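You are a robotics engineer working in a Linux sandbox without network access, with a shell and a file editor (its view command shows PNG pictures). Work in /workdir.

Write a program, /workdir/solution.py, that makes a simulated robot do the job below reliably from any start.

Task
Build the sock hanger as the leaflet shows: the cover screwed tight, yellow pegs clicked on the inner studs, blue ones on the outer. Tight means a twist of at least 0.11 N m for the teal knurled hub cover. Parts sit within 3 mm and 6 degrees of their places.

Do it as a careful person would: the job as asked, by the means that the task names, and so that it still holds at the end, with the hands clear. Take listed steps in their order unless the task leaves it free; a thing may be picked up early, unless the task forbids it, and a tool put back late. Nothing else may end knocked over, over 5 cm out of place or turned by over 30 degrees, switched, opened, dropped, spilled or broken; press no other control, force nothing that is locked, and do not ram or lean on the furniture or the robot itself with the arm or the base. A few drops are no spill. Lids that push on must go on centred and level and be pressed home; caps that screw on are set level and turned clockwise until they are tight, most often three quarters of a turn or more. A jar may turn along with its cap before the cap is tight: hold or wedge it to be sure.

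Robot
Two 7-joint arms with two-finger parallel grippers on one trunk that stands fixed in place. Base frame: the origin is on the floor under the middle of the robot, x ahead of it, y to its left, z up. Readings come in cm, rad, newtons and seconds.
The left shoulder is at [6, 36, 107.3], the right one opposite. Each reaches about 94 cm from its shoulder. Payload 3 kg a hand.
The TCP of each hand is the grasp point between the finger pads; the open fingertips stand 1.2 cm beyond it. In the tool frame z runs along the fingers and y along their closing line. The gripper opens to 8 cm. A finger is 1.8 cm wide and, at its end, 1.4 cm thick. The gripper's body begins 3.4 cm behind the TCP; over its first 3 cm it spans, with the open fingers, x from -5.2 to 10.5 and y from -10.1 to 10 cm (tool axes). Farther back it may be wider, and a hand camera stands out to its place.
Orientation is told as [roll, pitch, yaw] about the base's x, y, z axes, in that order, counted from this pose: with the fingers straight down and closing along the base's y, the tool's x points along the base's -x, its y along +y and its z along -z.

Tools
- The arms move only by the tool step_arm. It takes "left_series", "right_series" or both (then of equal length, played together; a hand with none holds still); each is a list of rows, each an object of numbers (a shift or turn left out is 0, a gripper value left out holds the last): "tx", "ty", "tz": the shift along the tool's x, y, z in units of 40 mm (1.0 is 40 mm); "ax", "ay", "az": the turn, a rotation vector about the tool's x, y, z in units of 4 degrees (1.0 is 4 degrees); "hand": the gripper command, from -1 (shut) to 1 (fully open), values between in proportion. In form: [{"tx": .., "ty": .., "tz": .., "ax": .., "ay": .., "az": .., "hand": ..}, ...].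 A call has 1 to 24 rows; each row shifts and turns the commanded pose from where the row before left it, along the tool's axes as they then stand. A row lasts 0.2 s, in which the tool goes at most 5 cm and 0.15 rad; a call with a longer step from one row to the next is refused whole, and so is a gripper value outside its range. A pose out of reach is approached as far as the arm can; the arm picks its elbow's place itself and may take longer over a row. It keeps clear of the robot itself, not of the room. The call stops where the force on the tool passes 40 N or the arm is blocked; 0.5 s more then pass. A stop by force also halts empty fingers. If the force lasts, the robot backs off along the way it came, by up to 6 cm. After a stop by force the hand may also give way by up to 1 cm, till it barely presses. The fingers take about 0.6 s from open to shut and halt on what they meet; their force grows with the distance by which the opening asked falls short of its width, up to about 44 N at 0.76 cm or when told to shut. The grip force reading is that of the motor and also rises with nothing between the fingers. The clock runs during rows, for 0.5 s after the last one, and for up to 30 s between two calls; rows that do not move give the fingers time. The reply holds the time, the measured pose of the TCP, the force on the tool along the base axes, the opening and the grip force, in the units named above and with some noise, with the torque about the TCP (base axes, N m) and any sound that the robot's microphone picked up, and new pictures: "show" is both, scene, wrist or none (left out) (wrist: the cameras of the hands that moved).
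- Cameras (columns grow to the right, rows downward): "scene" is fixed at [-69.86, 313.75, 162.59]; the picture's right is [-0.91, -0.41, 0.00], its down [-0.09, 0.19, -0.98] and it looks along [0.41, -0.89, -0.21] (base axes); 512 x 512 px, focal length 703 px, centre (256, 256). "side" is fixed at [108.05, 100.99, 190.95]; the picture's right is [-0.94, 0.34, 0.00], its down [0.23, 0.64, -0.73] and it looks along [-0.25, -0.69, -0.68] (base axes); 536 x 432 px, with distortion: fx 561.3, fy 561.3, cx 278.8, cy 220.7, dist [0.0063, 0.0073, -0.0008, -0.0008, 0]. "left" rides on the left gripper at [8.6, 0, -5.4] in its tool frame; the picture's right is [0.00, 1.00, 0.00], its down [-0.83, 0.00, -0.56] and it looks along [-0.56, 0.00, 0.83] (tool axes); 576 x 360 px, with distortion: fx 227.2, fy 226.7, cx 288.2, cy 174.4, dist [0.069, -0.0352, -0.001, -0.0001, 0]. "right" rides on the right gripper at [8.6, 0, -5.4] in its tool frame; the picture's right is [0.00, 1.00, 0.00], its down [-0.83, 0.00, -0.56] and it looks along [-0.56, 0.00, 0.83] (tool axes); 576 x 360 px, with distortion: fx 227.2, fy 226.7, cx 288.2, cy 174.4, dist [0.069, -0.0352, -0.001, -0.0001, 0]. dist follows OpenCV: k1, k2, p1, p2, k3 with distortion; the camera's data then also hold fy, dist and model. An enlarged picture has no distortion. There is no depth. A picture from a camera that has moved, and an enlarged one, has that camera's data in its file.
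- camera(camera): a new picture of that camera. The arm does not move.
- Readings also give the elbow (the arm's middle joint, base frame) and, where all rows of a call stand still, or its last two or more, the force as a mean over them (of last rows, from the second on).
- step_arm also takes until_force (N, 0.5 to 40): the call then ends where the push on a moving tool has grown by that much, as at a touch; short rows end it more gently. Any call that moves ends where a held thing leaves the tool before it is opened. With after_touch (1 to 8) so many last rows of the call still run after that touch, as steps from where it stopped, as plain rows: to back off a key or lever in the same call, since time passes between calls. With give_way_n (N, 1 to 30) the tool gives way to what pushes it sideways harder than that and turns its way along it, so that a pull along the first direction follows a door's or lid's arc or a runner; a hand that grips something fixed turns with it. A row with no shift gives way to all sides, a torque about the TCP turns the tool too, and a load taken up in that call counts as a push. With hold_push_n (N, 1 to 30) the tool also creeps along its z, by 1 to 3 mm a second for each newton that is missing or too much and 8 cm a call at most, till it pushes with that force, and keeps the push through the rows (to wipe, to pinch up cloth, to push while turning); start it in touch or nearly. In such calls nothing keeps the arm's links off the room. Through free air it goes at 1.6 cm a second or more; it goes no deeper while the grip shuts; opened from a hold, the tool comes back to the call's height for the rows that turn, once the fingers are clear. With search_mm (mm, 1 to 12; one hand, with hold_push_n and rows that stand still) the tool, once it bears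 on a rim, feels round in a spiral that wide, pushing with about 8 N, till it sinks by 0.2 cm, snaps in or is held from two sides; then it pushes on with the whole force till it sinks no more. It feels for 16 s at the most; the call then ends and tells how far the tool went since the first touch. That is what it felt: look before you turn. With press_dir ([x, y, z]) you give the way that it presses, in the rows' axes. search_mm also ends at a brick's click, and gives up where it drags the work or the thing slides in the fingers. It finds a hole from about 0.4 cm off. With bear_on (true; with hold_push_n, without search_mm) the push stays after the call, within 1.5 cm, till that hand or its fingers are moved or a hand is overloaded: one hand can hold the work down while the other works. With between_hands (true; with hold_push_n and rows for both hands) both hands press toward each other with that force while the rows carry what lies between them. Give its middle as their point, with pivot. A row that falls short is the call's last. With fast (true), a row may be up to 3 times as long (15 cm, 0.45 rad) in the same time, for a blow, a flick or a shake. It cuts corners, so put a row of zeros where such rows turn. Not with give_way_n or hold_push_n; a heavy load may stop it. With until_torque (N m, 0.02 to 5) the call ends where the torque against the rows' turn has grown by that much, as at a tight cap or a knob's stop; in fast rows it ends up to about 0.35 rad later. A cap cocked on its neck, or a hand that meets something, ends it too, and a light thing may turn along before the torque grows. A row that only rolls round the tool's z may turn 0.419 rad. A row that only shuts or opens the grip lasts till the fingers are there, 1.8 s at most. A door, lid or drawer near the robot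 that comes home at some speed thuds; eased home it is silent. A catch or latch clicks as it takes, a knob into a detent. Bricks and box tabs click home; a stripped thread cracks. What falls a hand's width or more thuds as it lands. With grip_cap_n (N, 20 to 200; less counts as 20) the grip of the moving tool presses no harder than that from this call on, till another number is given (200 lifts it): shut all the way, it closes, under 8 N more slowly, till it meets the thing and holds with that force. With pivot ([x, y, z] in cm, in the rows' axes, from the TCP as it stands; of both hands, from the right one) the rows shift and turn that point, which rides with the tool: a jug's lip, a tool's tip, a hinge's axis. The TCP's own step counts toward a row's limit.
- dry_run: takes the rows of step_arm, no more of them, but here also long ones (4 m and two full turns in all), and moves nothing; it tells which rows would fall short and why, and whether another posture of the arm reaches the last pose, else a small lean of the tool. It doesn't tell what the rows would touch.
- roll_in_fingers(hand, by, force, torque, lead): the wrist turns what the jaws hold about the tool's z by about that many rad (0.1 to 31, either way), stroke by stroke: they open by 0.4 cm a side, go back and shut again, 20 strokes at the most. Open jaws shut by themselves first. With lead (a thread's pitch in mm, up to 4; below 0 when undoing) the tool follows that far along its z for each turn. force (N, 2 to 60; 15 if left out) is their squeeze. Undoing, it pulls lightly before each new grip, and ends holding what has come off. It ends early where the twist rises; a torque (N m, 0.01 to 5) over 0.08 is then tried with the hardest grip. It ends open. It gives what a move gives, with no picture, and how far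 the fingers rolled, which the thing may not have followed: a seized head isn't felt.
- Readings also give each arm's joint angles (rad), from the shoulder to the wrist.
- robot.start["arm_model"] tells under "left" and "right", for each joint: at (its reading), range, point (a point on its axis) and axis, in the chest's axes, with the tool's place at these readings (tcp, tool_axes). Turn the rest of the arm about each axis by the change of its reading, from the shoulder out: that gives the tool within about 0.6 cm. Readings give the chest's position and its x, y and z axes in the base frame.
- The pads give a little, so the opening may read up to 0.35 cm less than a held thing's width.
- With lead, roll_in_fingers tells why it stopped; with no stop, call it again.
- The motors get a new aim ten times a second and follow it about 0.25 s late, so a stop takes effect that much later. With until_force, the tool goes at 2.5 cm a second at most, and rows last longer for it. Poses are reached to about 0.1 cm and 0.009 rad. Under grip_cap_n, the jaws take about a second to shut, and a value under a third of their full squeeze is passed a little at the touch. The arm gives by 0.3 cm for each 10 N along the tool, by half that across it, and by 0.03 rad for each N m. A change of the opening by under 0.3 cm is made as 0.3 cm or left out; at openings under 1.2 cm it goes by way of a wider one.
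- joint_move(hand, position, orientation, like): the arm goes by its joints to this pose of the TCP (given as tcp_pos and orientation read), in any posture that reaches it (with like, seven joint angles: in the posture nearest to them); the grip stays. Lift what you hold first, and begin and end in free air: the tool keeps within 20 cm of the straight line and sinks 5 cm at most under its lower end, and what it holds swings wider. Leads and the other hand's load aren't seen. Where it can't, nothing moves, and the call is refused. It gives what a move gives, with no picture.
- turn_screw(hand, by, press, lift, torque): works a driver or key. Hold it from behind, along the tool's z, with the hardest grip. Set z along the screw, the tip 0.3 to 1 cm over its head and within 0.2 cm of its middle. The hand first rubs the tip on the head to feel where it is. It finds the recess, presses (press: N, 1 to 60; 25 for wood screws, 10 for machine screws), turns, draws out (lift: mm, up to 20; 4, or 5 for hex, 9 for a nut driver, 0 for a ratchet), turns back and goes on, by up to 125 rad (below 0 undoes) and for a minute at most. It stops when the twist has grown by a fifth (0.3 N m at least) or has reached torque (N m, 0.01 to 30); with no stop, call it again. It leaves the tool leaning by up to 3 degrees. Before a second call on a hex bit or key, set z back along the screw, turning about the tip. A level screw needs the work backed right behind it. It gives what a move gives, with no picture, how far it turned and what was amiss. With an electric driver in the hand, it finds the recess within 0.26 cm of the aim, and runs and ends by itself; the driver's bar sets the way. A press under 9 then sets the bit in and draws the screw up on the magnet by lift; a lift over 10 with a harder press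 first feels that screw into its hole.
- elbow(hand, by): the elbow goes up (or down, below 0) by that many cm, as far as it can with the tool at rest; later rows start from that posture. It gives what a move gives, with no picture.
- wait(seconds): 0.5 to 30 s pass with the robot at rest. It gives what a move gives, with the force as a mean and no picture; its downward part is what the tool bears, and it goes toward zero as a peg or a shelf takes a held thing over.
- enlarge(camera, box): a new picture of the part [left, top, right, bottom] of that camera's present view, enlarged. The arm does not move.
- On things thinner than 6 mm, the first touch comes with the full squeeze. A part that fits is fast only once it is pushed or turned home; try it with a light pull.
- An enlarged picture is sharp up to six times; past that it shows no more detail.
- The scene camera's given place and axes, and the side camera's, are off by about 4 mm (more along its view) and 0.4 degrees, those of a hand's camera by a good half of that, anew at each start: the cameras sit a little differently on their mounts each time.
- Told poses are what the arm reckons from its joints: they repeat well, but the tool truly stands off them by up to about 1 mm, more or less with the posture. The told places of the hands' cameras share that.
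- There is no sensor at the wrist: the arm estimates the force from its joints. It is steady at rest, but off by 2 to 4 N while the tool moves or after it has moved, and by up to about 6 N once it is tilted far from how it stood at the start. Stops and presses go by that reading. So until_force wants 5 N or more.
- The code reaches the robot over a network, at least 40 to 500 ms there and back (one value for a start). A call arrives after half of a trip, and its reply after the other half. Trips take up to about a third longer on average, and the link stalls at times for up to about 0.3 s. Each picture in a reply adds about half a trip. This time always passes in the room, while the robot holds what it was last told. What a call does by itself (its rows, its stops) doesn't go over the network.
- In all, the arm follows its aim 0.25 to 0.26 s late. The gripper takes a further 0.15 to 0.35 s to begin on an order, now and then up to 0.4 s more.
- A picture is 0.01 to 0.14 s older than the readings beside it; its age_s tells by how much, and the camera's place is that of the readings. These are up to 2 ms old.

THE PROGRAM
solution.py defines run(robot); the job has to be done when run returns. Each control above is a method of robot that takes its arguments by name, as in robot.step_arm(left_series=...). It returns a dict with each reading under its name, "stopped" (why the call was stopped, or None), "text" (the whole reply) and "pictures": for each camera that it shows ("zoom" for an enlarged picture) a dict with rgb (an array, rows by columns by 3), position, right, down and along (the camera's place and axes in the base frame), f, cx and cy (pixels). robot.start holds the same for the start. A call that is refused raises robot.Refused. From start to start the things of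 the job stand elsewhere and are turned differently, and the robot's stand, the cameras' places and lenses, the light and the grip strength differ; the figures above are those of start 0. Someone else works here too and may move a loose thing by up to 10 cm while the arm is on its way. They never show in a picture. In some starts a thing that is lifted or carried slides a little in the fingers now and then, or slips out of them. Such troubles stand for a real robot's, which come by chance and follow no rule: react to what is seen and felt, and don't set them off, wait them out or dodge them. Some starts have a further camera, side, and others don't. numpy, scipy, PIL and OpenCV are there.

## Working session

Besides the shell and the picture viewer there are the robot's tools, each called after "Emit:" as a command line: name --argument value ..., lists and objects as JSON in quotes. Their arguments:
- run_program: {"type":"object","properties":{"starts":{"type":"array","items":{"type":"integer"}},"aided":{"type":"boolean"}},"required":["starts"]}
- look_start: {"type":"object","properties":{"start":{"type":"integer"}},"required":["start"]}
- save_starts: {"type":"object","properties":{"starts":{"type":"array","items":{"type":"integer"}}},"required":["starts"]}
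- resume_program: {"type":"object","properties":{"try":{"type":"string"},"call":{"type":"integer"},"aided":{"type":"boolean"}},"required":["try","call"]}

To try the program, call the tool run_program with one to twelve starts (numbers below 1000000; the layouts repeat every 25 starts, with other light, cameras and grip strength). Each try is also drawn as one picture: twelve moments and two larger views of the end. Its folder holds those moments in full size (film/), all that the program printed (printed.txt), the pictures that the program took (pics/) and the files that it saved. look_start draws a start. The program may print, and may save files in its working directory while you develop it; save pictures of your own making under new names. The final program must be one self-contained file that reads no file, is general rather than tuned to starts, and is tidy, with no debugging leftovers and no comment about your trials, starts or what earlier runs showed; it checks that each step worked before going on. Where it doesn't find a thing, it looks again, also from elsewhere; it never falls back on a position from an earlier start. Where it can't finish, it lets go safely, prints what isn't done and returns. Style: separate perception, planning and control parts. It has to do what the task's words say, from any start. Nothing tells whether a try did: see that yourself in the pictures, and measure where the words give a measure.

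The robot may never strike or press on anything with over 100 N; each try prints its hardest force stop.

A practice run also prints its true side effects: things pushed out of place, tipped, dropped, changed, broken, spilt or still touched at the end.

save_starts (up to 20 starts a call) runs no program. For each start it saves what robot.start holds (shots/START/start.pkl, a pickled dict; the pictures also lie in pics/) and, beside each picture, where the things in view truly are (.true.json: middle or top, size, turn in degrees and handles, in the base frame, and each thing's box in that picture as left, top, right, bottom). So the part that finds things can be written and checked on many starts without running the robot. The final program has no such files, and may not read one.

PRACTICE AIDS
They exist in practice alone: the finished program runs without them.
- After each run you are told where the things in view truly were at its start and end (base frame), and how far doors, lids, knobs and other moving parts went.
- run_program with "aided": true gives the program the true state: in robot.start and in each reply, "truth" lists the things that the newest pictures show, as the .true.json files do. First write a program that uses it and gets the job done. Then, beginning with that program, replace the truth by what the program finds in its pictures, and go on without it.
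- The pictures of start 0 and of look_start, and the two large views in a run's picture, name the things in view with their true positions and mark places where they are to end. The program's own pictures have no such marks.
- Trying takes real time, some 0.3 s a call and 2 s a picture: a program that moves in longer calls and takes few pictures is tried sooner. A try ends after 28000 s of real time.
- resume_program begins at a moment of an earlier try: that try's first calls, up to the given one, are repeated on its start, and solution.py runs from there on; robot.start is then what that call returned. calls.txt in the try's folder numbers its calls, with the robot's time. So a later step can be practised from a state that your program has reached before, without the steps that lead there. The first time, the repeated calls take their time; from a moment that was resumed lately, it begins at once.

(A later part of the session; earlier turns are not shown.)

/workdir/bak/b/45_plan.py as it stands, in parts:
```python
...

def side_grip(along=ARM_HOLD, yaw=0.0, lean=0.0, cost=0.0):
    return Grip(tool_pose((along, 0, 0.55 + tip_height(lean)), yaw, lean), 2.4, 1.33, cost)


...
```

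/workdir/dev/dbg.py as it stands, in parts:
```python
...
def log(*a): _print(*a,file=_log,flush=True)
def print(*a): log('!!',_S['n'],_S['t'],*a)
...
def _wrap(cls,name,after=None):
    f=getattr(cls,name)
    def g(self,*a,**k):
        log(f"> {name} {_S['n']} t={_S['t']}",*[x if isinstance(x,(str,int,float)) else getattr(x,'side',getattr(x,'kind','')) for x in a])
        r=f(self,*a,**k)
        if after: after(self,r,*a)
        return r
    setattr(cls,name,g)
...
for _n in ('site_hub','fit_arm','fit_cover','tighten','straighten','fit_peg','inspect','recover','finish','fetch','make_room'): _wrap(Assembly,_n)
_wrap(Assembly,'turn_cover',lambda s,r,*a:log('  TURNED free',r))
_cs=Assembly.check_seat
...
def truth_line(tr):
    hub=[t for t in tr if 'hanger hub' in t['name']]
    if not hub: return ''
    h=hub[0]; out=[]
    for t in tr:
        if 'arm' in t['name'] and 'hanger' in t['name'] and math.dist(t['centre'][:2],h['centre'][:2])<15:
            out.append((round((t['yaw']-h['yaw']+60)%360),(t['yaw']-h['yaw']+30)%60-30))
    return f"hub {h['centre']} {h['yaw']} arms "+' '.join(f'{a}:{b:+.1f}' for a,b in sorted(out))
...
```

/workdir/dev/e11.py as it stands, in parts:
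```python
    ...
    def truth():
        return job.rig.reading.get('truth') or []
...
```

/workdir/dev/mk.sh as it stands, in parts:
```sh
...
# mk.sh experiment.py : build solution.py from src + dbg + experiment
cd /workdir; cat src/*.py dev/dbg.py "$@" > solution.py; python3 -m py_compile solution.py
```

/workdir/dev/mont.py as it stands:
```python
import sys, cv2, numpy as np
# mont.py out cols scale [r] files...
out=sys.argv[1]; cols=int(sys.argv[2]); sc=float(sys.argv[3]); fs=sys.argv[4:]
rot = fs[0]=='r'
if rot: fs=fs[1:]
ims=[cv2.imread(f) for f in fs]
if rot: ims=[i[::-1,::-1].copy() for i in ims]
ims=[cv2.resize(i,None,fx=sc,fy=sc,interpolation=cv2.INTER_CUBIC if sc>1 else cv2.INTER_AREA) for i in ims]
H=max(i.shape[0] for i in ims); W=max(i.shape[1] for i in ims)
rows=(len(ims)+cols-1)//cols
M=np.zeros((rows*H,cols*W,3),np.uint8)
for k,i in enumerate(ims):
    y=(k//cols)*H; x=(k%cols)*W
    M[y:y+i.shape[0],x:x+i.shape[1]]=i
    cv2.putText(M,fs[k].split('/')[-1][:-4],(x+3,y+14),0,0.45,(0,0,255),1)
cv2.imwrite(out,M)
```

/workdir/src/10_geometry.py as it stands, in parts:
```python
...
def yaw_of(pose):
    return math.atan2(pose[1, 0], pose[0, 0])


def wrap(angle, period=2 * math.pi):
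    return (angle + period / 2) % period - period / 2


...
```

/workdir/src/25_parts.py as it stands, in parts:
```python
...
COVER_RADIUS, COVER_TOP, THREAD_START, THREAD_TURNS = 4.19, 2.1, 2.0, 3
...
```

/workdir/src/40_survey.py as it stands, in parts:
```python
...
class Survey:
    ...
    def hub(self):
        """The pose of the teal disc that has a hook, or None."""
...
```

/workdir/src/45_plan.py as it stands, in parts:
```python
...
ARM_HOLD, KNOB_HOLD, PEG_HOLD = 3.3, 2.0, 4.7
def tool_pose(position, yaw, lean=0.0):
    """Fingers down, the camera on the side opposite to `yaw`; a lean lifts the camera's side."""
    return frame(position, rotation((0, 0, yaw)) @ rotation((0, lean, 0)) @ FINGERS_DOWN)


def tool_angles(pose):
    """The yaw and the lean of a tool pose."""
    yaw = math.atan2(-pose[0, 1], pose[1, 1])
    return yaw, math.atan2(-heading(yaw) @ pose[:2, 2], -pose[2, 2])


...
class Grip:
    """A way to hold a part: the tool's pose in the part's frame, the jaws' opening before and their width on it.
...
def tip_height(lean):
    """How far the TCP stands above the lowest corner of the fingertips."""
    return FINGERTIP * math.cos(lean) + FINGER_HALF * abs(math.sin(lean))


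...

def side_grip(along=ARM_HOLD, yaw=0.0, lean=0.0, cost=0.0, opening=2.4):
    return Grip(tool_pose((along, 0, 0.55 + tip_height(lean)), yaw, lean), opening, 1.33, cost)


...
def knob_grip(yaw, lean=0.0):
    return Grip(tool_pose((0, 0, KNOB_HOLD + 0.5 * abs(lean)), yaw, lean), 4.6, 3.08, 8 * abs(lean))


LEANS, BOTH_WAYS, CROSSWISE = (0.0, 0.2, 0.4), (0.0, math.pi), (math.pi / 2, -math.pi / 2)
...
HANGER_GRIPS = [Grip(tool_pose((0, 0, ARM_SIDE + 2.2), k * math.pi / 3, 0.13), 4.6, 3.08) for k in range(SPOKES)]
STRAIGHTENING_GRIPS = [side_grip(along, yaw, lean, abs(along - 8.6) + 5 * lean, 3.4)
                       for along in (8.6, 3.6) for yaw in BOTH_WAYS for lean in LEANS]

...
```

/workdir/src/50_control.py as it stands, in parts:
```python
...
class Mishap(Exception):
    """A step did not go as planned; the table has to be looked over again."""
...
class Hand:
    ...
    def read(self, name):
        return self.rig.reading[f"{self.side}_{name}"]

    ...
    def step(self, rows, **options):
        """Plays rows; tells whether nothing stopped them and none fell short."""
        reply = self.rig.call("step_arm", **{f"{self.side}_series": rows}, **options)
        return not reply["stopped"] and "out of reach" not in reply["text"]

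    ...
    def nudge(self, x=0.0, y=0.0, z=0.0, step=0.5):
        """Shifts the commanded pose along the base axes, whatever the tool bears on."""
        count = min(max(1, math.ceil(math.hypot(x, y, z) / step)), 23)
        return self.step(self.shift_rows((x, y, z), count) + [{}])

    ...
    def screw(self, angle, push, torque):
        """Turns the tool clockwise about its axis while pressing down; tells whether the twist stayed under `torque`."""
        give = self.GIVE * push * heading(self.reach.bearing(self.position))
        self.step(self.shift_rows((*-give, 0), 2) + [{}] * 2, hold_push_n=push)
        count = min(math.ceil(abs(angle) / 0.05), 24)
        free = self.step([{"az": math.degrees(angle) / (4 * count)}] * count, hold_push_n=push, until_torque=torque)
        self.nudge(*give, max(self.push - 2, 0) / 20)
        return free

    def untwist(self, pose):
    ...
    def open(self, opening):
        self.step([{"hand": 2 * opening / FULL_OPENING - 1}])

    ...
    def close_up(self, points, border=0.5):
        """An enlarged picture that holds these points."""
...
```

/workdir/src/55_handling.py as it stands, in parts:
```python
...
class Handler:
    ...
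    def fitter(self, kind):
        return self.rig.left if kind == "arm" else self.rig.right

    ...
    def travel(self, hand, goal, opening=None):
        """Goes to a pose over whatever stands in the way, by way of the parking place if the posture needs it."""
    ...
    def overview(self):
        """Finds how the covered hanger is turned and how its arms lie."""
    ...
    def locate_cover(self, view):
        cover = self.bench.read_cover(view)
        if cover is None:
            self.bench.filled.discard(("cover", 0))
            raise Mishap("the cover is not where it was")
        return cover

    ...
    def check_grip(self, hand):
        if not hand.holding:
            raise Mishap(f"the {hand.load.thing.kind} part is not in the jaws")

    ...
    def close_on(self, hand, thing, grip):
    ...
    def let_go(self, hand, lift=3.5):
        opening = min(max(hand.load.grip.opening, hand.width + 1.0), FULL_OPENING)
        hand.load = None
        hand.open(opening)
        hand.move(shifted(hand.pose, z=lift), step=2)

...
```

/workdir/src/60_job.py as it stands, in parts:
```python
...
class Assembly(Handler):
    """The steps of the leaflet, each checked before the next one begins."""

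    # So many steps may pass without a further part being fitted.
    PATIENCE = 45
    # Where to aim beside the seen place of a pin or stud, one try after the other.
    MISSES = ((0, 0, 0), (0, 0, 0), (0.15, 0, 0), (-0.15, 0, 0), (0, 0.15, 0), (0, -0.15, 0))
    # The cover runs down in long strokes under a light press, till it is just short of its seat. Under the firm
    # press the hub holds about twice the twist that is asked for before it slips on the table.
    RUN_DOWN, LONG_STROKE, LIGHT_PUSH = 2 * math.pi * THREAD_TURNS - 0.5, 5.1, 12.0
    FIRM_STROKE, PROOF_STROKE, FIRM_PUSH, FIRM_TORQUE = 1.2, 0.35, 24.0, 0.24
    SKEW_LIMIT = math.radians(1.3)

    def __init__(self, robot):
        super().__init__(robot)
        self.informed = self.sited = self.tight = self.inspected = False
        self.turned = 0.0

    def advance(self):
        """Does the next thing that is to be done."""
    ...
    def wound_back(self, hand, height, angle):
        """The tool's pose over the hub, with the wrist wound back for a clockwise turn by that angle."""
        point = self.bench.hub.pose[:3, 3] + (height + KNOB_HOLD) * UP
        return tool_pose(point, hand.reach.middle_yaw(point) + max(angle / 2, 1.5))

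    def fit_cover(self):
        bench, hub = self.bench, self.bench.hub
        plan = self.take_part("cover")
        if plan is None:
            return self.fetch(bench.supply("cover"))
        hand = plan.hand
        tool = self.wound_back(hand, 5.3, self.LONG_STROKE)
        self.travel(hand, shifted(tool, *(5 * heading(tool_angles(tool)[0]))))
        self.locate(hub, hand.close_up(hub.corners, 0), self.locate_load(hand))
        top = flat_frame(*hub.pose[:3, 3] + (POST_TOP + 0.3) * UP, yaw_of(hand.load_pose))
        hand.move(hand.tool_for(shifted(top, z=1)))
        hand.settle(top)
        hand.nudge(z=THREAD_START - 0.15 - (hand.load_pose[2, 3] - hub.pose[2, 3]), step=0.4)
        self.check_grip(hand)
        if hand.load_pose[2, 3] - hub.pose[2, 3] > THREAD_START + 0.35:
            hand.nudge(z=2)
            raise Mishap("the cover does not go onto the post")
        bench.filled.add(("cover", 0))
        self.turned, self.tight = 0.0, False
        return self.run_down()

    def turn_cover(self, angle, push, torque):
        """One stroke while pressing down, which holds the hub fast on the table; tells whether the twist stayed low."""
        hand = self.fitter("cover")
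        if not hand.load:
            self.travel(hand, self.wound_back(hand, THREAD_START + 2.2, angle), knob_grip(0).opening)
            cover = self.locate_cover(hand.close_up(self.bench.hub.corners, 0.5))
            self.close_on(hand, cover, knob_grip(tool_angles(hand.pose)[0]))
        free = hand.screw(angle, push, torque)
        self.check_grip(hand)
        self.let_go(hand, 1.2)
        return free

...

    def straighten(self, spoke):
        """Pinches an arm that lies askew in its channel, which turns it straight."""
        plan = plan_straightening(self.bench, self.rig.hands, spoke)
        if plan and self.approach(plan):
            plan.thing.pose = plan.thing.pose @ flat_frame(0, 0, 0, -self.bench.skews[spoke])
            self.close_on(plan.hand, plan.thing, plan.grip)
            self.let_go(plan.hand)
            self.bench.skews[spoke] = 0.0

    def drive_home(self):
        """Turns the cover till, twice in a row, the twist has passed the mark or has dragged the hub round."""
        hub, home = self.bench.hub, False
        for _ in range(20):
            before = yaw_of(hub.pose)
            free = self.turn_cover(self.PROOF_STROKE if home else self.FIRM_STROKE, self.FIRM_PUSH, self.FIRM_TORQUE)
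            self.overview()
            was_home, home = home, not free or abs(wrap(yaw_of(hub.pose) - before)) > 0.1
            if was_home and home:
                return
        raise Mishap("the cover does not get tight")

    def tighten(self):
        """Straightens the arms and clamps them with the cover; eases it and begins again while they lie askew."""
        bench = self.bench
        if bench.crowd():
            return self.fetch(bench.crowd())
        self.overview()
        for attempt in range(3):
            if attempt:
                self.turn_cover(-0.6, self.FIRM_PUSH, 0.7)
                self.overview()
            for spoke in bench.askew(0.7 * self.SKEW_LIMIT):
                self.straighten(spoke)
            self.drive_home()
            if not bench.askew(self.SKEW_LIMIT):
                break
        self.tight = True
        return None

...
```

```bash
cd /workdir && python3 - <<'EOF'
import json
for l in open('runs/023_start400/truth.jsonl'):
    d=json.loads(l)
    if d['n'] in (202,212,236,245,247,256,345):
        for t in d['truth']:
            if 'cover' in t['name'] or 'hub' in t['name']: print(d['n'],t)
EOF
for s in 400 401 402 403 404 405; do echo == $s; grep -E "TRUTH|HANGER|> turn_cover.* 24.0|torque grew" runs/023_start$s/log.txt | awk '/HANGER/{f=1} f' | grep -B1 -E "HANGER|turn_cover|torque" | grep -v '^--' | sed -E 's/ s \[.*//; s/.*stopped in (row [0-9]+).*/      STOP \1/' | uniq | cut -c1-120 | grep -v TRUTH | head -24; done
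```

```text
202 {'name': 'teal hanger hub', 'centre': [71.7, 1.5, 75.3], 'size': [10.0, 19.2, 3.0], 'yaw': -95.0, 'tilt': 0, 'foot_top_z': [73.8, 76.8]}
202 {'name': 'teal knurled hub cover', 'centre': [67.1, 1.9, 76.6], 'size': [8.4, 8.0, 2.1], 'yaw': -107.0, 'tilt': 0, 'foot_top_z': [75.5, 77.6]}
212 {'name': 'teal hanger hub', 'centre': [71.7, 1.4, 75.3], 'size': [10.0, 19.2, 3.0], 'yaw': -96.0, 'tilt': 0, 'foot_top_z': [73.8, 76.8]}
212 {'name': 'teal knurled hub cover', 'centre': [67.1, 1.9, 76.5], 'size': [8.4, 8.0, 2.1], 'yaw': 78.0, 'tilt': 0, 'foot_top_z': [75.4, 77.5]}
236 {'name': 'teal hanger hub', 'centre': [71.7, 1.4, 75.3], 'size': [10.0, 19.2, 3.0], 'yaw': -96.0, 'tilt': 0, 'foot_top_z': [73.8, 76.8]}
236 {'name': 'teal knurled hub cover', 'centre': [67.1, 1.9, 76.5], 'size': [8.4, 8.0, 2.1], 'yaw': 78.0, 'tilt': 0, 'foot_top_z': [75.4, 77.5]}
245 {'name': 'teal hanger hub', 'centre': [72.1, 1.7, 75.3], 'size': [10.0, 19.2, 3.0], 'yaw': -95.0, 'tilt': 0, 'foot_top_z': [73.8, 76.8]}
245 {'name': 'teal knurled hub cover', 'centre': [67.5, 2.1, 76.4], 'size': [8.4, 8.0, 2.1], 'yaw': 42.0, 'tilt': 0, 'foot_top_z': [75.4, 77.5]}
247 {'name': 'teal hanger hub', 'centre': [72.1, 1.7, 75.3], 'size': [10.0, 19.2, 3.0], 'yaw': -95.0, 'tilt': 0, 'foot_top_z': [73.8, 76.8]}
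247 {'name': 'teal knurled hub cover', 'centre': [67.5, 2.1, 76.4], 'size': [8.4, 8.0, 2.1], 'yaw': 42.0, 'tilt': 0, 'foot_top_z': [75.4, 77.5]}
256 {'name': 'teal hanger hub', 'centre': [72.4, 2.1, 75.3], 'size': [10.0, 19.2, 3.0], 'yaw': -93.0, 'tilt': 0, 'foot_top_z': [73.8, 76.8]}
256 {'name': 'teal knurled hub cover', 'centre': [67.8, 2.3, 76.4], 'size': [8.4, 8.0, 2.1], 'yaw': 42.0, 'tilt': 0, 'foot_top_z': [75.4, 77.5]}
345 {'name': 'teal hanger hub', 'centre': [72.5, 2.1, 75.3], 'size': [10.0, 19.2, 3.0], 'yaw': -92.0, 'tilt': 0, 'foot_top_z': [73.8, 76.8]}
345 {'name': 'teal knurled hub cover', 'centre': [67.9, 2.3, 76.4], 'size': [8.4, 8.0, 2.1], 'yaw': 43.0, 'tilt': 0, 'foot_top_z': [75.4, 77.5]}
== 400
  HANGER 212 hub [ 67.1    1.87  74.   -35.76] skews [1.6 2.5 2.7 1.5 0.2 0.2]
> turn_cover 234 t=438.3 1.2 24.0 0.24
      STOP row 14
  HANGER 245 hub [ 67.48   2.13  74.   -35.25] skews [ 1.4 -0.1  0.2  0.8  0.6  0.1]
> turn_cover 245 t=None 0.35 24.0 0.24
      STOP row 3
  HANGER 256 hub [ 67.76   2.33  74.   -33.01] skews [ 1.  -0.3  0.   0.6  0.2 -0.2]
== 401
  HANGER 257 hub [ 67.57   9.21  73.99 -32.58] skews [0.9 3.4 4.  3.8 3.3 0.7]
> turn_cover 287 t=509.6 1.2 24.0 0.24
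      STOP row 3
  HANGER 300 hub [ 67.89   9.49  73.99 -32.6 ] skews [-0.4 -0.7  1.1  1.4  0.4 -0.2]
> turn_cover 300 t=None 0.35 24.0 0.24
  HANGER 312 hub [ 68.12   9.62  73.99 -32.83] skews [-0.9 -0.4  2.3  2.6  0.8 -0.7]
> turn_cover 312 t=None 1.2 24.0 0.24
      STOP row 7
  HANGER 323 hub [ 68.41   9.77  73.99 -31.19] skews [-0.6 -0.   2.5  2.7  0.9 -0.5]
> turn_cover 323 t=None 0.35 24.0 0.24
      STOP row 2
  HANGER 334 hub [ 68.69   9.95  73.99 -30.57] skews [-0.8 -0.3  2.3  2.4  0.6 -0.8]
> turn_cover 334 t=None -0.6 24.0 0.7
  HANGER 345 hub [ 68.81  10.06  73.99 -29.29] skews [-0.9 -0.   2.8  2.7  0.6 -1.1]
> turn_cover 372 t=646.0 1.2 24.0 0.24
      STOP row 13
  HANGER 386 hub [ 69.14  10.14  73.99 -27.85] skews [-0.2  0.6  0.3  0.2  0.5  0.4]
> turn_cover 386 t=None 0.35 24.0 0.24
      STOP row 4
  HANGER 398 hub [ 69.59  10.4   73.99 -29.12] skews [-0.4  0.4  0.1 -0.   0.4  0.2]
== 402
  HANGER 214 hub [ 67.73   2.04  74.05 -37.23] skews [1.4 3.7 4.4 3.8 2.2 0.4]
> turn_cover 245 t=477.5 1.2 24.0 0.24
      STOP row 17
  HANGER 258 hub [ 68.02   2.36  74.05 -38.2 ] skews [0.9 0.3 0.2 1.1 0.1 0.1]
> turn_cover 258 t=None 0.35 24.0 0.24
      STOP row 2
  HANGER 269 hub [ 68.39   2.57  74.05 -39.14] skews [0.9 0.2 0.1 1.1 0.2 0.1]
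== 403
  HANGER 296 hub [ 69.39   7.32  74.04 -30.99] skews [-1.4  1.3  3.9  3.5  1.7 -0.5]
> turn_cover 332 t=740.5 1.2 24.0 0.24
      STOP row 14
  HANGER 346 hub [ 69.75   7.53  74.04 -29.67] skews [-0.1  0.1  0.  -0.8 -0.2 -0.6]
> turn_cover 346 t=None 0.35 24.0 0.24
      STOP row 3
  HANGER 357 hub [ 70.09   7.73  74.04 -29.21] skews [-0.2  0.1 -0.2 -0.7 -0.3 -0.7]
== 404
  HANGER 187 hub [ 66.93   1.7   73.95 -36.09] skews [2.8 2.7 2.9 1.6 1.7 1.7]
> turn_cover 225 t=388.8 1.2 24.0 0.24
      STOP row 15
  HANGER 236 hub [ 67.27   1.98  73.95 -34.77] skews [ 2.4 -0.3  0.2  0.8  0.4 -0.4]
> turn_cover 236 t=None 0.35 24.0 0.24
      STOP row 2
  HANGER 248 hub [ 67.56   2.09  73.95 -33.72] skews [ 2.4 -0.2  0.2  0.9  0.4 -0.4]
> turn_cover 248 t=None -0.6 24.0 0.7
  HANGER 259 hub [ 67.67   2.12  73.95 -32.09] skews [ 2.3 -0.2  0.4  0.8  0.  -0.8]
> turn_cover 259 t=None 1.2 24.0 0.24
      STOP row 13
  HANGER 270 hub [ 68.02   2.32  73.95 -30.79] skews [ 2.5 -0.   0.5  0.7 -0.1 -0.8]
> turn_cover 270 t=None 0.35 24.0 0.24
      STOP row 2
  HANGER 281 hub [ 68.31   2.48  73.95 -30.36] skews [ 2.4 -0.1  0.5  0.8  0.  -0.8]
> turn_cover 281 t=None -0.6 24.0 0.7
  HANGER 292 hub [ 68.39   2.54  73.95 -26.2 ] skews [ 2.3 -0.1  0.5  0.7 -0.2 -0.9]
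> turn_cover 298 t=494.0 1.2 24.0 0.24
      STOP row 12
  HANGER 309 hub [ 68.7    2.74  73.95 -25.13] skews [ 2.5  0.2  1.   1.3  0.3 -0.2]
> turn_cover 309 t=None 0.35 24.0 0.24
      STOP row 2
  HANGER 320 hub [ 69.05   2.96  73.95 -25.44] skews [ 2.4  0.1  0.8  1.1  0.1 -0.4]
== 405
  HANGER 208 hub [ 68.28   4.83  74.15 -36.84] skews [2.  4.1 4.  3.1 1.2 0.2]
> turn_cover 238 t=460.5 1.2 24.0 0.24
      STOP row 15
  HANGER 251 hub [ 68.62   5.06  74.15 -36.02] skews [ 3.1  1.7  1.6 -0.8  0.6  1.5]
> turn_cover 251 t=None 0.35 24.0 0.24
      STOP row 3
  HANGER 262 hub [ 68.94   5.29  74.15 -36.17] skews [ 3.1  1.6  1.6 -0.7  0.8  1.6]
> turn_cover 262 t=None -0.6 24.0 0.7
  HANGER 273 hub [ 69.     5.27  74.15 -36.14] skews [ 3.1  1.9  2.  -0.5  0.7  1.4]
> turn_cover 295 t=561.9 1.2 24.0 0.24
      STOP row 13
  HANGER 308 hub [ 69.29   5.46  74.15 -35.97] skews [ 3.2  0.5  0.8 -0.2  1.1  0.2]
> turn_cover 308 t=None 0.35 24.0 0.24
      STOP row 3
  HANGER 319 hub [ 69.61   5.66  74.15 -35.1 ] skews [ 3.2  0.4  0.8 -0.2  1.1  0.1]
> turn_cover 319 t=None -0.6 24.0 0.7
  HANGER 330 hub [ 69.72   5.78  74.15 -33.41] skews [ 3.1  0.2  0.6 -0.5  0.9  0.1]
> turn_cover 336 t=631.6 1.2 24.0 0.24
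      STOP row 13
  HANGER 347 hub [ 70.05   5.96  74.15 -31.66] skews [ 3.2  0.5  0.9 -0.1  0.6  0.1]
> turn_cover 347 t=None 0.35 24.0 0.24
      STOP row 3
  HANGER 358 hub [ 70.44   6.32  74.15 -33.55] skews [ 3.1  0.3  0.8 -0.1  0.7  0.1]
```

```bash
cd /workdir && sed -i "s/t\['yaw'\]-h\['yaw'\]+60)%360/t['yaw']-h['yaw']-60)%360/" dev/dbg.py && python3 - <<'EOF'
p='src/50_control.py'; s=open(p).read()
s=s.replace('''        free = self.step([{"az": math.degrees(angle) / (4 * count)}] * count, hold_push_n=push, until_torque=torque)
        self.nudge(*give, max(self.push - 2, 0) / 20)
        return free
''','''        if self.step([{"az": math.degrees(angle) / (4 * count)}] * count, hold_push_n=push, until_torque=torque):
            self.nudge(*give, max(self.push - 2, 0) / 20)
''').replace('''"""Turns the tool clockwise about its axis while pressing down; tells whether the twist stayed under `torque`."""''','''"""Turns the tool clockwise about its axis while pressing down, at most till the twist has grown by `torque`."""''')
open(p,'w').write(s)
p='src/45_plan.py'; s=open(p).read()
s=s.replace('''STRAIGHTENING_GRIPS = [side_grip(along, yaw, lean, abs(along - 8.6) + 5 * lean, 3.4)
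                       for along in (8.6, 3.6) for yaw in BOTH_WAYS for lean in LEANS]''','''STRAIGHTENING_GRIPS = [Grip(tool_pose((along, 0, 0.92 + tip_height(lean)), yaw, lean), 3.4, 1.33, cost + 5 * lean)
                       for along, cost in ((11.0, 0), (8.6, 0.3), (5.0, 2)) for yaw in BOTH_WAYS for lean in LEANS]''')
s=s.replace('''def side_grip(along=ARM_HOLD, yaw=0.0, lean=0.0, cost=0.0, opening=2.4):
    return Grip(tool_pose((along, 0, 0.55 + tip_height(lean)), yaw, lean), opening, 1.33, cost)''','''def side_grip(along=ARM_HOLD, yaw=0.0, lean=0.0, cost=0.0):
    return Grip(tool_pose((along, 0, 0.55 + tip_height(lean)), yaw, lean), 2.4, 1.33, cost)''')
open(p,'w').write(s)
p='src/60_job.py'; s=open(p).read()
a=s.index("    # The cover runs down"); b=s.index("    SKEW_LIMIT")
s=s[:a]+'''    # Strokes on the cover, as (angle, press, twist at which to stop). Long ones run it down till it is just short of
    # its seat and the firm one tightens it. The proving one must then drag the hub round on the table, which under
    # that press takes about twice the twist that is asked for.
    LONG, FIRM, PROVING, EASING = (5.1, 12.0, 0.7), (1.2, 24.0, 0.24), (0.3, 18.0, 0.7), (-0.6, 24.0, 0.7)
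    RUN_DOWN = 2 * math.pi * THREAD_TURNS - 0.5
'''+s[b:]
s=s.replace("self.wound_back(hand, 5.3, self.LONG_STROKE)","self.wound_back(hand, 5.3, self.LONG[0])")
a=s.index("    def turn_cover"); b=s.index("    def straighten")
s=s[:a]+'''    def turn_cover(self, *strokes):
        """Turns the cover in one grip while pressing down, which holds the hub fast on the table."""
        hand = self.fitter("cover")
        if not hand.load:
            self.travel(hand, self.wound_back(hand, THREAD_START + 2.2, strokes[0][0]), knob_grip(0).opening)
            cover = self.locate_cover(hand.close_up(self.bench.hub.corners, 0.5))
            self.close_on(hand, cover, knob_grip(tool_angles(hand.pose)[0]))
        for stroke in strokes:
            hand.screw(*stroke)
        self.check_grip(hand)
        self.let_go(hand, 1.2)

    def run_down(self):
        angle = min(self.LONG[0], self.RUN_DOWN + 0.01 - self.turned)
        self.turn_cover((angle, *self.LONG[1:]))
        self.turned += angle

'''+s[b:]
a=s.index("    def drive_home"); b=s.index("    def tighten")
s=s[:a]+'''    def drive_home(self):
        """Turns the cover till the hub is seen to have turned along."""
        for _ in range(16):
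            before = yaw_of(self.bench.hub.pose)
            self.turn_cover(self.FIRM, self.PROVING)
            self.overview()
            if wrap(before - yaw_of(self.bench.hub.pose)) > self.PROVING[0] / 2:
                return
        raise Mishap("the cover does not get tight")

'''+s[b:]
s=s.replace("self.turn_cover(-0.6, self.FIRM_PUSH, 0.7)","self.turn_cover(self.EASING)")
open(p,'w').write(s)
p='dev/dbg.py'; s=open(p).read()
s=s.replace("_wrap(Assembly,'turn_cover',lambda s,r,*a:log('  TURNED free',r))","_wrap(Assembly,'turn_cover')").replace("isinstance(x,(str,int,float))","isinstance(x,(str,int,float,tuple))")
open(p,'w').write(s)
EOF
f() { grep -vE "^    [0-9]+ t=|TRUTH" $1 | awk -v a="$2" -v n=$3 'index($0,a){f=1} f&&n-->0' | cut -c1-230; }
f runs/023_start400/log.txt "FIT 284" 9; echo; f runs/023_start401/log.txt "SEAT 524" 14; echo;  f runs/023_start404/log.txt "SEAT 522" 34
```

```text
  FIT 284 rest peg s=0.08 n=209 at=[ 70.68 -28.39  74.82 120.83] d=[-0.15 -0.15 -0.   -0.    0.01  2.86]
!! 284 None Looking the table over again: the yellow part is not where it was.
> recover 284 t=None
> take_stock 284 t=None
  STOCK table 74.02 hub [ 67.96   2.46  74.02 -33.73] board [ 79.13 -31.68  74.02 118.17] edge 52.0 backdrop 97.80000000000001 filled 9
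    loose b[ 87.5 -35.7 118.2] y[ 82.7 -38.3 118.2] b[ 77.8 -40.9 118.2] y[ 85.2 -31.3 118.2] b[ 80.3 -33.9 118.2] y[ 82.8 -26.9 118.2] y[ 77.9 -29.5 118.2] b[ 73.1 -32.1 118.2] b[ 80.4 -22.5 118.2] b[ 75.6 -25.1 118.2]
    hunches 
> fit_peg 294 t=None yellow
> take 294 t=None 

  SEAT 524 blue 1 s=0.89 [-0.08  0.28  0.09 -1.01  1.19 -0.24]
!! 524 None Looking the table over again: the blue part does not sit in its place.
> recover 524 t=None
> take_stock 524 t=None
  STOCK table 74.01 hub [  69.44   10.18   74.01 -134.61] board [ 79.84 -19.44  74.    89.77] edge 51.8 backdrop 100.4 filled 13
    loose b[ 85.3 -27.   89.8] b[ 74.3 -26.9  89.8] b[ 74.4 -16.9  89.8] b[ 85.4 -12.   89.8] b[ 79.9 -11.9  89.8]
    hunches b[73.3 -3.3  0. ]
> examine 534 t=None blue
  SCAN 541 s=0.87 n=614 b[73.3 -3.3  0. ] -> b[ 73.4  -3.7 -73.3] low 1.36
> fit_peg 541 t=None blue
> take 541 t=None 
  FIT 543 rest peg s=0.91 n=514 at=[ 74.48 -16.92  74.81  89.14] d=[ 0.13 -0.    0.01  0.07 -0.04 -0.64]
  TOOK blue right spoke 0 grip [0.   0.   4.7  1.57 0.   1.65] tool [3.13 0.  ] goal [59.13 -0.15 75.41 44.94] up 1.0 cost 0.17
  FIT 548 held peg s=0.85 n=491 at=[59.09  0.01 77.47 44.99] d=[-0.12 -0.02  0.05 -0.09  0.29  0.01]

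  SEAT 522 blue 5 s=0.89 [ 0.11  0.21  0.18 -0.72 -2.17  0.12]
!! 522 None Looking the table over again: the blue part does not sit in its place.
> recover 522 t=None
> take_stock 522 t=None
  STOCK table 73.97 hub [ 69.27   2.96  73.97 -54.82] board [ 81.85 -28.1   73.97  81.09] edge 51.8 backdrop 101.0 filled 18
    loose 
    hunches b[ 62.9 -10.1   0. ]
> examine 534 t=None blue
  SCAN 541 s=0.37 n=564 b[ 62.9 -10.1   0. ] -> b[ 62.8 -10.4 -96.6] low 0.88
> fit_peg 541 t=None blue
!! 541 None Looking the table over again: no blue part is to be seen.
> recover 541 t=None
> take_stock 541 t=None
  STOCK table 73.97 hub [ 69.25   2.95  73.97 -54.8 ] board [ 81.89 -28.07  73.97  81.11] edge 51.8 backdrop 100.80000000000001 filled 18
    loose 
    hunches b[ 62.9 -10.3   0. ]
> examine 565 t=None blue
  SCAN 572 s=0.41 n=481 b[ 62.9 -10.3   0. ] -> b[ 63.2 -10.4  50.6] low 0.93
> fit_peg 572 t=None blue
!! 572 None Looking the table over again: no blue part is to be seen.
> recover 572 t=None
> take_stock 572 t=None
  STOCK table 73.97 hub [ 69.21   2.96  73.97 -54.87] board [ 81.86 -28.09  73.97  81.09] edge 51.8 backdrop 100.80000000000001 filled 18
    loose 
    hunches b[ 62.9 -10.3   0. ]
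> examine 608 t=None blue
  SCAN 615 s=0.88 n=621 b[ 62.9 -10.3   0. ] -> b[ 63.  -10.4  66.1] low 1.34
> inspect 615 t=None
> take_stock 615 t=None
  STOCK table 73.97 hub [ 69.25   2.99  73.97 -54.99] board [ 81.85 -28.11  73.97  81.11] edge 51.8 backdrop 102.6 filled 19
    loose 
    hunches 
> finish 626 t=None
!! 627 994.9 The sock hanger is built.
```

```bash
cd /workdir && grep -A2 STOCK runs/023_start400/log.txt | head -9 | cut -c1-420; grep -E "FIT 2[5-8][0-9] rest peg|TOOK yellow" runs/023_start400/log.txt | cut -c1-200; f() { grep -vE "^    [0-9]+ t=|TRUTH" $1 | awk -v a="$2" -v n=$3 'index($0,a){f=1} f&&n-->0' | cut -c1-250; }; echo; f runs/023_start402/log.txt "!! 387" 200 | grep -vE "^> (take|take_stock|recover|put_down)" | head -90
```

```text
  STOCK table 73.57 hub [ 73.1    1.89  73.57 -11.79] board [ 79.21 -32.29  73.57 117.97] edge 51.6 backdrop 98.4 filled 0
    loose b[ 87.6 -36.3 118. ] y[ 82.7 -38.9 118. ] b[ 77.9 -41.5 118. ] y[ 85.2 -31.9 118. ] b[ 80.4 -34.5 118. ] y[ 75.5 -37.1 118. ] y[ 82.9 -27.5 118. ] y[ 78.  -30.1 118. ] b[ 73.2 -32.7 118. ] b[ 80.5 -23.1 118. ] b[ 75.7 -25.7 118. ] y[ 70.8 -28.2 118. ] a[  91.6   29.5 -104.1] a[ 84.3  31.1 -79.6] a[ 75.9  24.9 -96.6] a[ 71.4  25.7 -84.4] a[ 62.2  22.7 -89.1] a[ 66.4  24.5 -82.3] c[ 59.  -29.2   0. ]
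    hunches 
--
  STOCK table 74.02 hub [ 66.97   2.1   74.02 -34.74] board [ 78.77 -31.    74.02 118.08] edge 52.0 backdrop 98.0 filled 3
    loose b[ 87.2 -35.  118.1] y[ 82.3 -37.6 118.1] b[ 77.5 -40.2 118.1] y[ 84.8 -30.6 118.1] b[ 79.9 -33.2 118.1] y[ 75.1 -35.8 118.1] y[ 82.4 -26.2 118.1] y[ 77.6 -28.8 118.1] b[ 72.7 -31.4 118.1] b[ 80.1 -21.8 118.1] b[ 75.2 -24.4 118.1] y[ 70.4 -27.  118.1] b[ 87.6 -36.3 118. ] y[ 82.7 -38.9 118. ] b[ 77.9 -41.5 118. ] y[ 85.2 -31.9 118. ] b[ 80.4 -34.5 118. ] y[ 75.5 -37.1 118. ] y[ 82.9 -27.5 118. ] y[ 78.  -30
    hunches a[76.3 10.8 -9. ]
--
  STOCK table 74.02 hub [ 67.96   2.46  74.02 -33.73] board [ 79.13 -31.68  74.02 118.17] edge 52.0 backdrop 97.80000000000001 filled 9
  FIT 258 rest peg s=1.00 n=147 at=[ 70.76 -27.67  74.82 118.77] d=[ 0.38 -0.7  -0.   -0.06  0.11  0.7 ]
  TOOK yellow right spoke 3 grip [ 0.    0.    4.7  -0.    0.    1.14] tool [ 2.07 -0.  ] goal [ 60.35   7.07  75.4  147.54] up 1.0 cost 2.07
  FIT 271 rest peg s=0.99 n=196 at=[ 75.45 -36.52  74.82 118.44] d=[-0.08  0.55  0.    0.02 -0.06  0.47]
  TOOK yellow right spoke 0 grip [ 0.    0.    4.7  -0.    0.    1.14] tool [2.07 0.  ] goal [ 75.14  -2.42  75.41 147.87] up 1.0 cost 2.03
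  FIT 284 rest peg s=0.08 n=209 at=[ 70.68 -28.39  74.82 120.83] d=[-0.15 -0.15 -0.   -0.    0.01  2.86]
  TOOK yellow right spoke 4 grip [ 0.    0.    4.7  -1.57  0.    1.65] tool [ 0.5  -0.01] goal [  60.08   -1.45   75.42 -153.49] up 1.0 cost 0.23
  TOOK yellow right spoke 5 grip [ 0.    0.    4.7  -1.57  0.    1.65] tool [ 0.49 -0.  ] goal [67.44 -6.53 75.4  87.12] up 1.0 cost 0.24
  TOOK yellow right spoke 2 grip [ 0.    0.    4.7  -1.57 -0.05  1.65] tool [ 0.48 -0.06] goal [68.43 11.03 75.37 86.95] up 1.0 cost 0.86
  TOOK yellow right spoke 1 grip [ 0.    0.    4.7  -1.57  0.    1.65] tool [ 0.48 -0.  ] goal [ 74.96  -3.13  75.36 142.29] up 1.0 cost 1.08

!! 387 716.8 Looking the table over again: the blue part is not in the jaws.
> unload 387 t=716.8 right
> set_down 387 t=716.8 right
  STOCK table 74.04 hub [  68.4     2.69   74.04 -115.21] board [ 79.03 -31.89  74.04  89.98] edge 51.8 backdrop 98.80000000000001 filled 13
    loose b[ 84.5 -39.4  90. ] b[ 73.5 -39.4  90. ] b[ 79.  -34.4  90. ] b[ 84.5 -24.4  90. ] b[ 79.  -24.4  90. ]
    hunches b[ 68.6 -13.5   0. ]
> examine 399 t=None blue
  SCAN 406 s=0.83 n=617 b[ 68.6 -13.5   0. ] -> b[ 68.7 -13.7 -79.1] low -0.04
> fit_peg 406 t=None blue
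  FIT 408 rest peg s=0.92 n=519 at=[ 79.04 -24.34  74.85  90.18] d=[-0.    0.06  0.01 -0.13 -0.08  0.2 ]
  TOOK blue right spoke 4 grip [0.   0.   4.7  1.57 0.   1.65] tool [-3.14  0.  ] goal [ 60.04  14.65  75.44 124.99] up 1.0 cost 0.02
  FIT 413 held peg s=0.91 n=532 at=[ 59.77  14.57  77.39 125.25] d=[-0.1  -0.03  0.06 -0.09  0.44 -0.05]
  FIT 413 rest arm s=0.97 n=368 at=[ 66.7    5.38  74.04 125.29] d=[0.04 0.12 0.   0.   0.   0.31]
  SEAT 421 blue 4 s=0.92 [-0.04 -0.1   0.05  0.77 -0.13 -0.05]
> fit_peg 421 t=None blue
  FIT 423 rest peg s=0.91 n=514 at=[ 68.72 -13.65  74.04 -77.22] d=[ 0.01  0.02  0.01 -0.1  -0.08  1.87]
  TOOK blue right spoke 0 grip [ 0.    0.    4.7  -1.57  0.    1.65] tool [-2.92 -0.  ] goal [  62.49  -10.47   75.44 -114.05] up 1.0 cost 0.1
  FIT 428 held peg s=0.87 n=491 at=[  62.45  -10.41   77.43 -114.19] d=[-0.07  0.03  0.19  0.29  0.06  0.04]
  FIT 428 rest arm s=0.81 n=382 at=[  67.05   -0.09   74.03 -113.67] d=[-0.09 -0.13 -0.01  0.    0.    0.38]
  SEAT 436 blue 0 s=0.89 [ 0.09  0.1   0.1  -0.76  0.16  0.66]
> fit_peg 436 t=None blue
  FIT 438 rest peg s=0.96 n=513 at=[ 73.4  -39.28  74.84  89.84] d=[-0.13  0.1   0.    0.17 -0.02 -0.15]
  TOOK blue right spoke 1 grip [ 0.    0.    4.7  -1.57  0.    1.65] tool [ 0.01 -0.  ] goal [ 76.84  -9.14  75.43 125.62] up 1.0 cost 0.26
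  FIT 443 held peg s=0.83 n=502 at=[ 77.21  -9.06  77.63 124.95] d=[-0.28 -0.01  0.19  0.04  1.86  0.11]
  FIT 443 rest arm s=0.97 n=376 at=[ 70.13   0.03  74.03 -55.14] d=[-0.07 -0.22  0.    0.    0.   -0.76]
  SEAT 452 blue 1 s=0.88 [-0.05  0.13  0.08 -2.9  -0.03  0.75]
> fit_peg 452 t=None blue
  FIT 454 rest peg s=0.96 n=511 at=[ 78.94 -34.3   74.84  89.97] d=[-0.09  0.09  0.01  0.12  0.04 -0.01]
  TOOK blue right spoke 5 grip [ 0.    0.    4.7  -1.57  0.    1.65] tool [-0.  0.] goal [  53.81    1.36   75.43 -175.18] up 1.0 cost 0.18
!! 457 837.1 Looking the table over again: the blue part is not in the jaws.
> unload 457 t=837.1 right
> set_down 457 t=837.1 right
  STOCK table 74.04 hub [  68.32    2.49   74.04 -115.81] board [ 79.02 -31.82  74.04  89.86] edge 51.8 backdrop 98.80000000000001 filled 16
    loose b[ 84.5 -39.3  89.9] b[ 79.  -34.3  89.9] b[ 84.5 -24.3  89.9]
    hunches 
> fit_peg 469 t=None blue
  FIT 472 rest peg s=0.33 n=492 at=[ 79.56 -34.13  74.84  81.21] d=[ 0.55  0.2  -0.   -0.01  0.01 -8.65]
!! 472 None Looking the table over again: the blue part is not where it was.
  STOCK table 74.04 hub [  68.38    2.5    74.04 -116.08] board [ 78.98 -31.87  74.04  89.81] edge 51.8 backdrop 98.80000000000001 filled 16
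    loose b[ 84.5 -39.4  89.8] b[ 79.  -34.4  89.8] b[ 84.5 -24.4  89.8]
    hunches 
> fit_peg 495 t=None blue
  FIT 497 rest peg s=0.29 n=501 at=[ 78.99 -34.07  74.84  83.56] d=[ 0.02  0.3   0.    0.03 -0.02 -6.25]
!! 497 None Looking the table over again: the blue part is not where it was.
  STOCK table 74.04 hub [  68.38    2.45   74.04 -114.97] board [ 78.98 -31.82  74.04  89.87] edge 51.8 backdrop 98.80000000000001 filled 16
    loose b[ 84.5 -39.3  89.9] b[ 79.  -34.3  89.9] b[ 84.5 -24.3  89.9]
    hunches 
> fit_peg 533 t=None blue
  FIT 536 rest peg s=0.35 n=516 at=[ 78.95 -34.19  74.84  91.68] d=[-0.02  0.13  0.    0.01 -0.    1.81]
!! 536 None Looking the table over again: the blue part is not where it was.
  STOCK table 74.04 hub [  68.31    2.49   74.04 -115.55] board [ 78.97 -31.83  74.04  89.87] edge 51.8 backdrop 98.80000000000001 filled 16
    loose b[ 84.4 -39.3  89.9] b[ 79.  -34.3  89.9] b[ 84.5 -24.3  89.9]
    hunches 
> fit_peg 572 t=None blue
  FIT 575 rest peg s=0.33 n=504 at=[ 78.99 -34.23  74.84  90.67] d=[ 0.03  0.1  -0.   -0.   -0.01  0.8 ]
!! 575 None Looking the table over again: the blue part is not where it was.
  STOCK table 74.04 hub [  68.36    2.45   74.04 -115.46] board [ 78.96 -31.81  74.04  89.81] edge 51.8 backdrop 98.80000000000001 filled 16
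    loose b[ 84.4 -39.3  89.8] b[ 78.9 -34.3  89.8] b[ 84.5 -24.3  89.8]
    hunches 
> fit_peg 611 t=None blue
  FIT 614 rest peg s=0.30 n=529 at=[ 78.94 -34.1   74.84  88.52] d=[-0.    0.21  0.    0.   -0.01 -1.29]
!! 614 None Looking the table over again: the blue part is not where it was.
  STOCK table 74.04 hub [  68.36    2.47   74.04 -115.82] board [ 78.99 -31.83  74.04  89.8 ] edge 51.8 backdrop 98.80000000000001 filled 16
    loose b[ 84.5 -39.4  89.8] b[ 79.  -34.3  89.8] b[ 84.5 -24.4  89.8]
    hunches 
> fit_peg 650 t=None blue
  FIT 653 rest peg s=0.90 n=510 at=[ 84.37 -39.26  74.84  89.63] d=[-0.09  0.09  0.    0.03  0.02 -0.16]
  TOOK blue right spoke 5 grip [ 0.    0.    4.7  -1.57 -0.1   1.65] tool [-0.01 -0.1 ] goal [  53.8     1.39   75.44 -175.71] up 1.0 cost 1.08
!! 656 1207.1 Looking the table over again: the blue part is not in the jaws.
> unload 656 t=1207.1 right
> set_down 656 t=1207.1 right
  STOCK table 74.04 hub [  68.36    2.46   74.04 -115.1 ] board [ 78.93 -31.72  74.04  89.86] edge 51.8 backdrop 98.80000000000001 filled 16
    loose b[ 84.5 -24.2  89.9]
    hunches b[ 69.8 -19.4   0. ] b[ 80.3 -30.6   0. ] b[ 73.  -21.1   0. ]
> examine 694 t=None blue
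  SCAN 701 s=0.67 n=541 b[ 69.8 -19.4   0. ] -> b[ 70.  -19.4 149. ](z74.9 up[ 1.   -0.   -0.07]) low -0.07
> examine 701 t=None blue
  SCAN 708 s=0.63 n=667 b[ 80.3 -30.6   0. ] -> b[ 80.1 -30.6  93.5](z75.7 up[ 1.    0.02 -0.06]) low 0.76
> examine 708 t=None blue
> set_aside 708 t=None blue
  FIT 710 rest peg s=0.92 n=262 at=[ 79.42 -33.66  75.95  93.46] d=[-0.   -0.   -0.   -0.08  0.01  0.26]
  TOOK blue right spoke None grip [ 0.85 -0.    0.3   3.14 -1.57  1.25] tool [1.35 0.06] goal [ 65.   -39.2   75.08 180.  ] up 0.0 cost 2.76
  FIT 717 rest peg s=0.83 n=260 at=[ 64.93 -39.17  75.08 -14.09] d=[-0.23  0.03 -0.    0.01  0.03  2.76]
> set_aside 717 t=None blue
  FIT 719 rest peg s=0.70 n=269 at=[ 64.92 -38.75  75.07  31.25] d=[-0.02  0.41 -0.01 -0.03  0.01  0.33]
  TOOK blue right spoke None grip [ 1.07 -0.    4.65 -0.    1.2   1.2 ] tool [-1.52 -0.37] goal [ 65.   -36.    74.04 -90.  ] up 1.0 cost 2.74
  FIT 727 rest peg s=0.96 n=267 at=[ 64.96 -36.24  74.04 -89.99] d=[-0.06 -0.24  0.01 -0.05 -0.27  0.01]
> set_aside 727 t=None blue
  FIT 729 rest peg s=0.84 n=261 at=[ 72.81 -20.95  75.17 149.83] d=[-0.    0.01 -0.    0.04  0.    0.29]
  TOOK blue right spoke None grip [ 1.07 -0.    4.65 -0.    1.2   1.2 ] tool [-0.5  -0.43] goal [ 71.   -18.    74.04 -90.  ] up 1.0 cost 3.23
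```

```bash
cd /workdir && ls runs/023_start402/ | head -60 | tr '\n' ' '; python3 dev/mont.py /tmp/m.png 3 0.6 runs/023_start402/ov0472_peg.jpg runs/023_start402/ov0614_peg.jpg runs/023_start402/ov0708_scan0.jpg runs/023_start404/ov0541_scan0.jpg runs/023_start404/ov0541_scan1.jpg runs/023_start404/ov0541_scan2.jpg
```

```text
calls.txt film film.png log.txt ov0066_scan0.jpg ov0066_scan1.jpg ov0066_scan2.jpg ov0073_arm.jpg ov0087_arm.jpg ov0101_arm.jpg ov0115_arm.jpg ov0130_arm.jpg ov0154_arm.jpg ov0172_cover.jpg ov0214_hanger.jpg ov0289_peg.jpg ov0340_peg.jpg ov0406_scan0.jpg ov0406_scan1.jpg ov0406_scan2.jpg ov0428_peg.jpg ov0443_peg.jpg ov0472_peg.jpg ov0497_peg.jpg ov0536_peg.jpg ov0575_peg.jpg ov0614_peg.jpg ov0701_scan0.jpg ov0701_scan1.jpg ov0701_scan2.jpg ov0708_scan0.jpg ov0708_scan1.jpg ov0708_scan2.jpg ov0719_peg.jpg pics printed.txt scan0066.pkl scan0406.pkl scan0701.pkl scan0708.pkl solution.py truth.jsonl 
```

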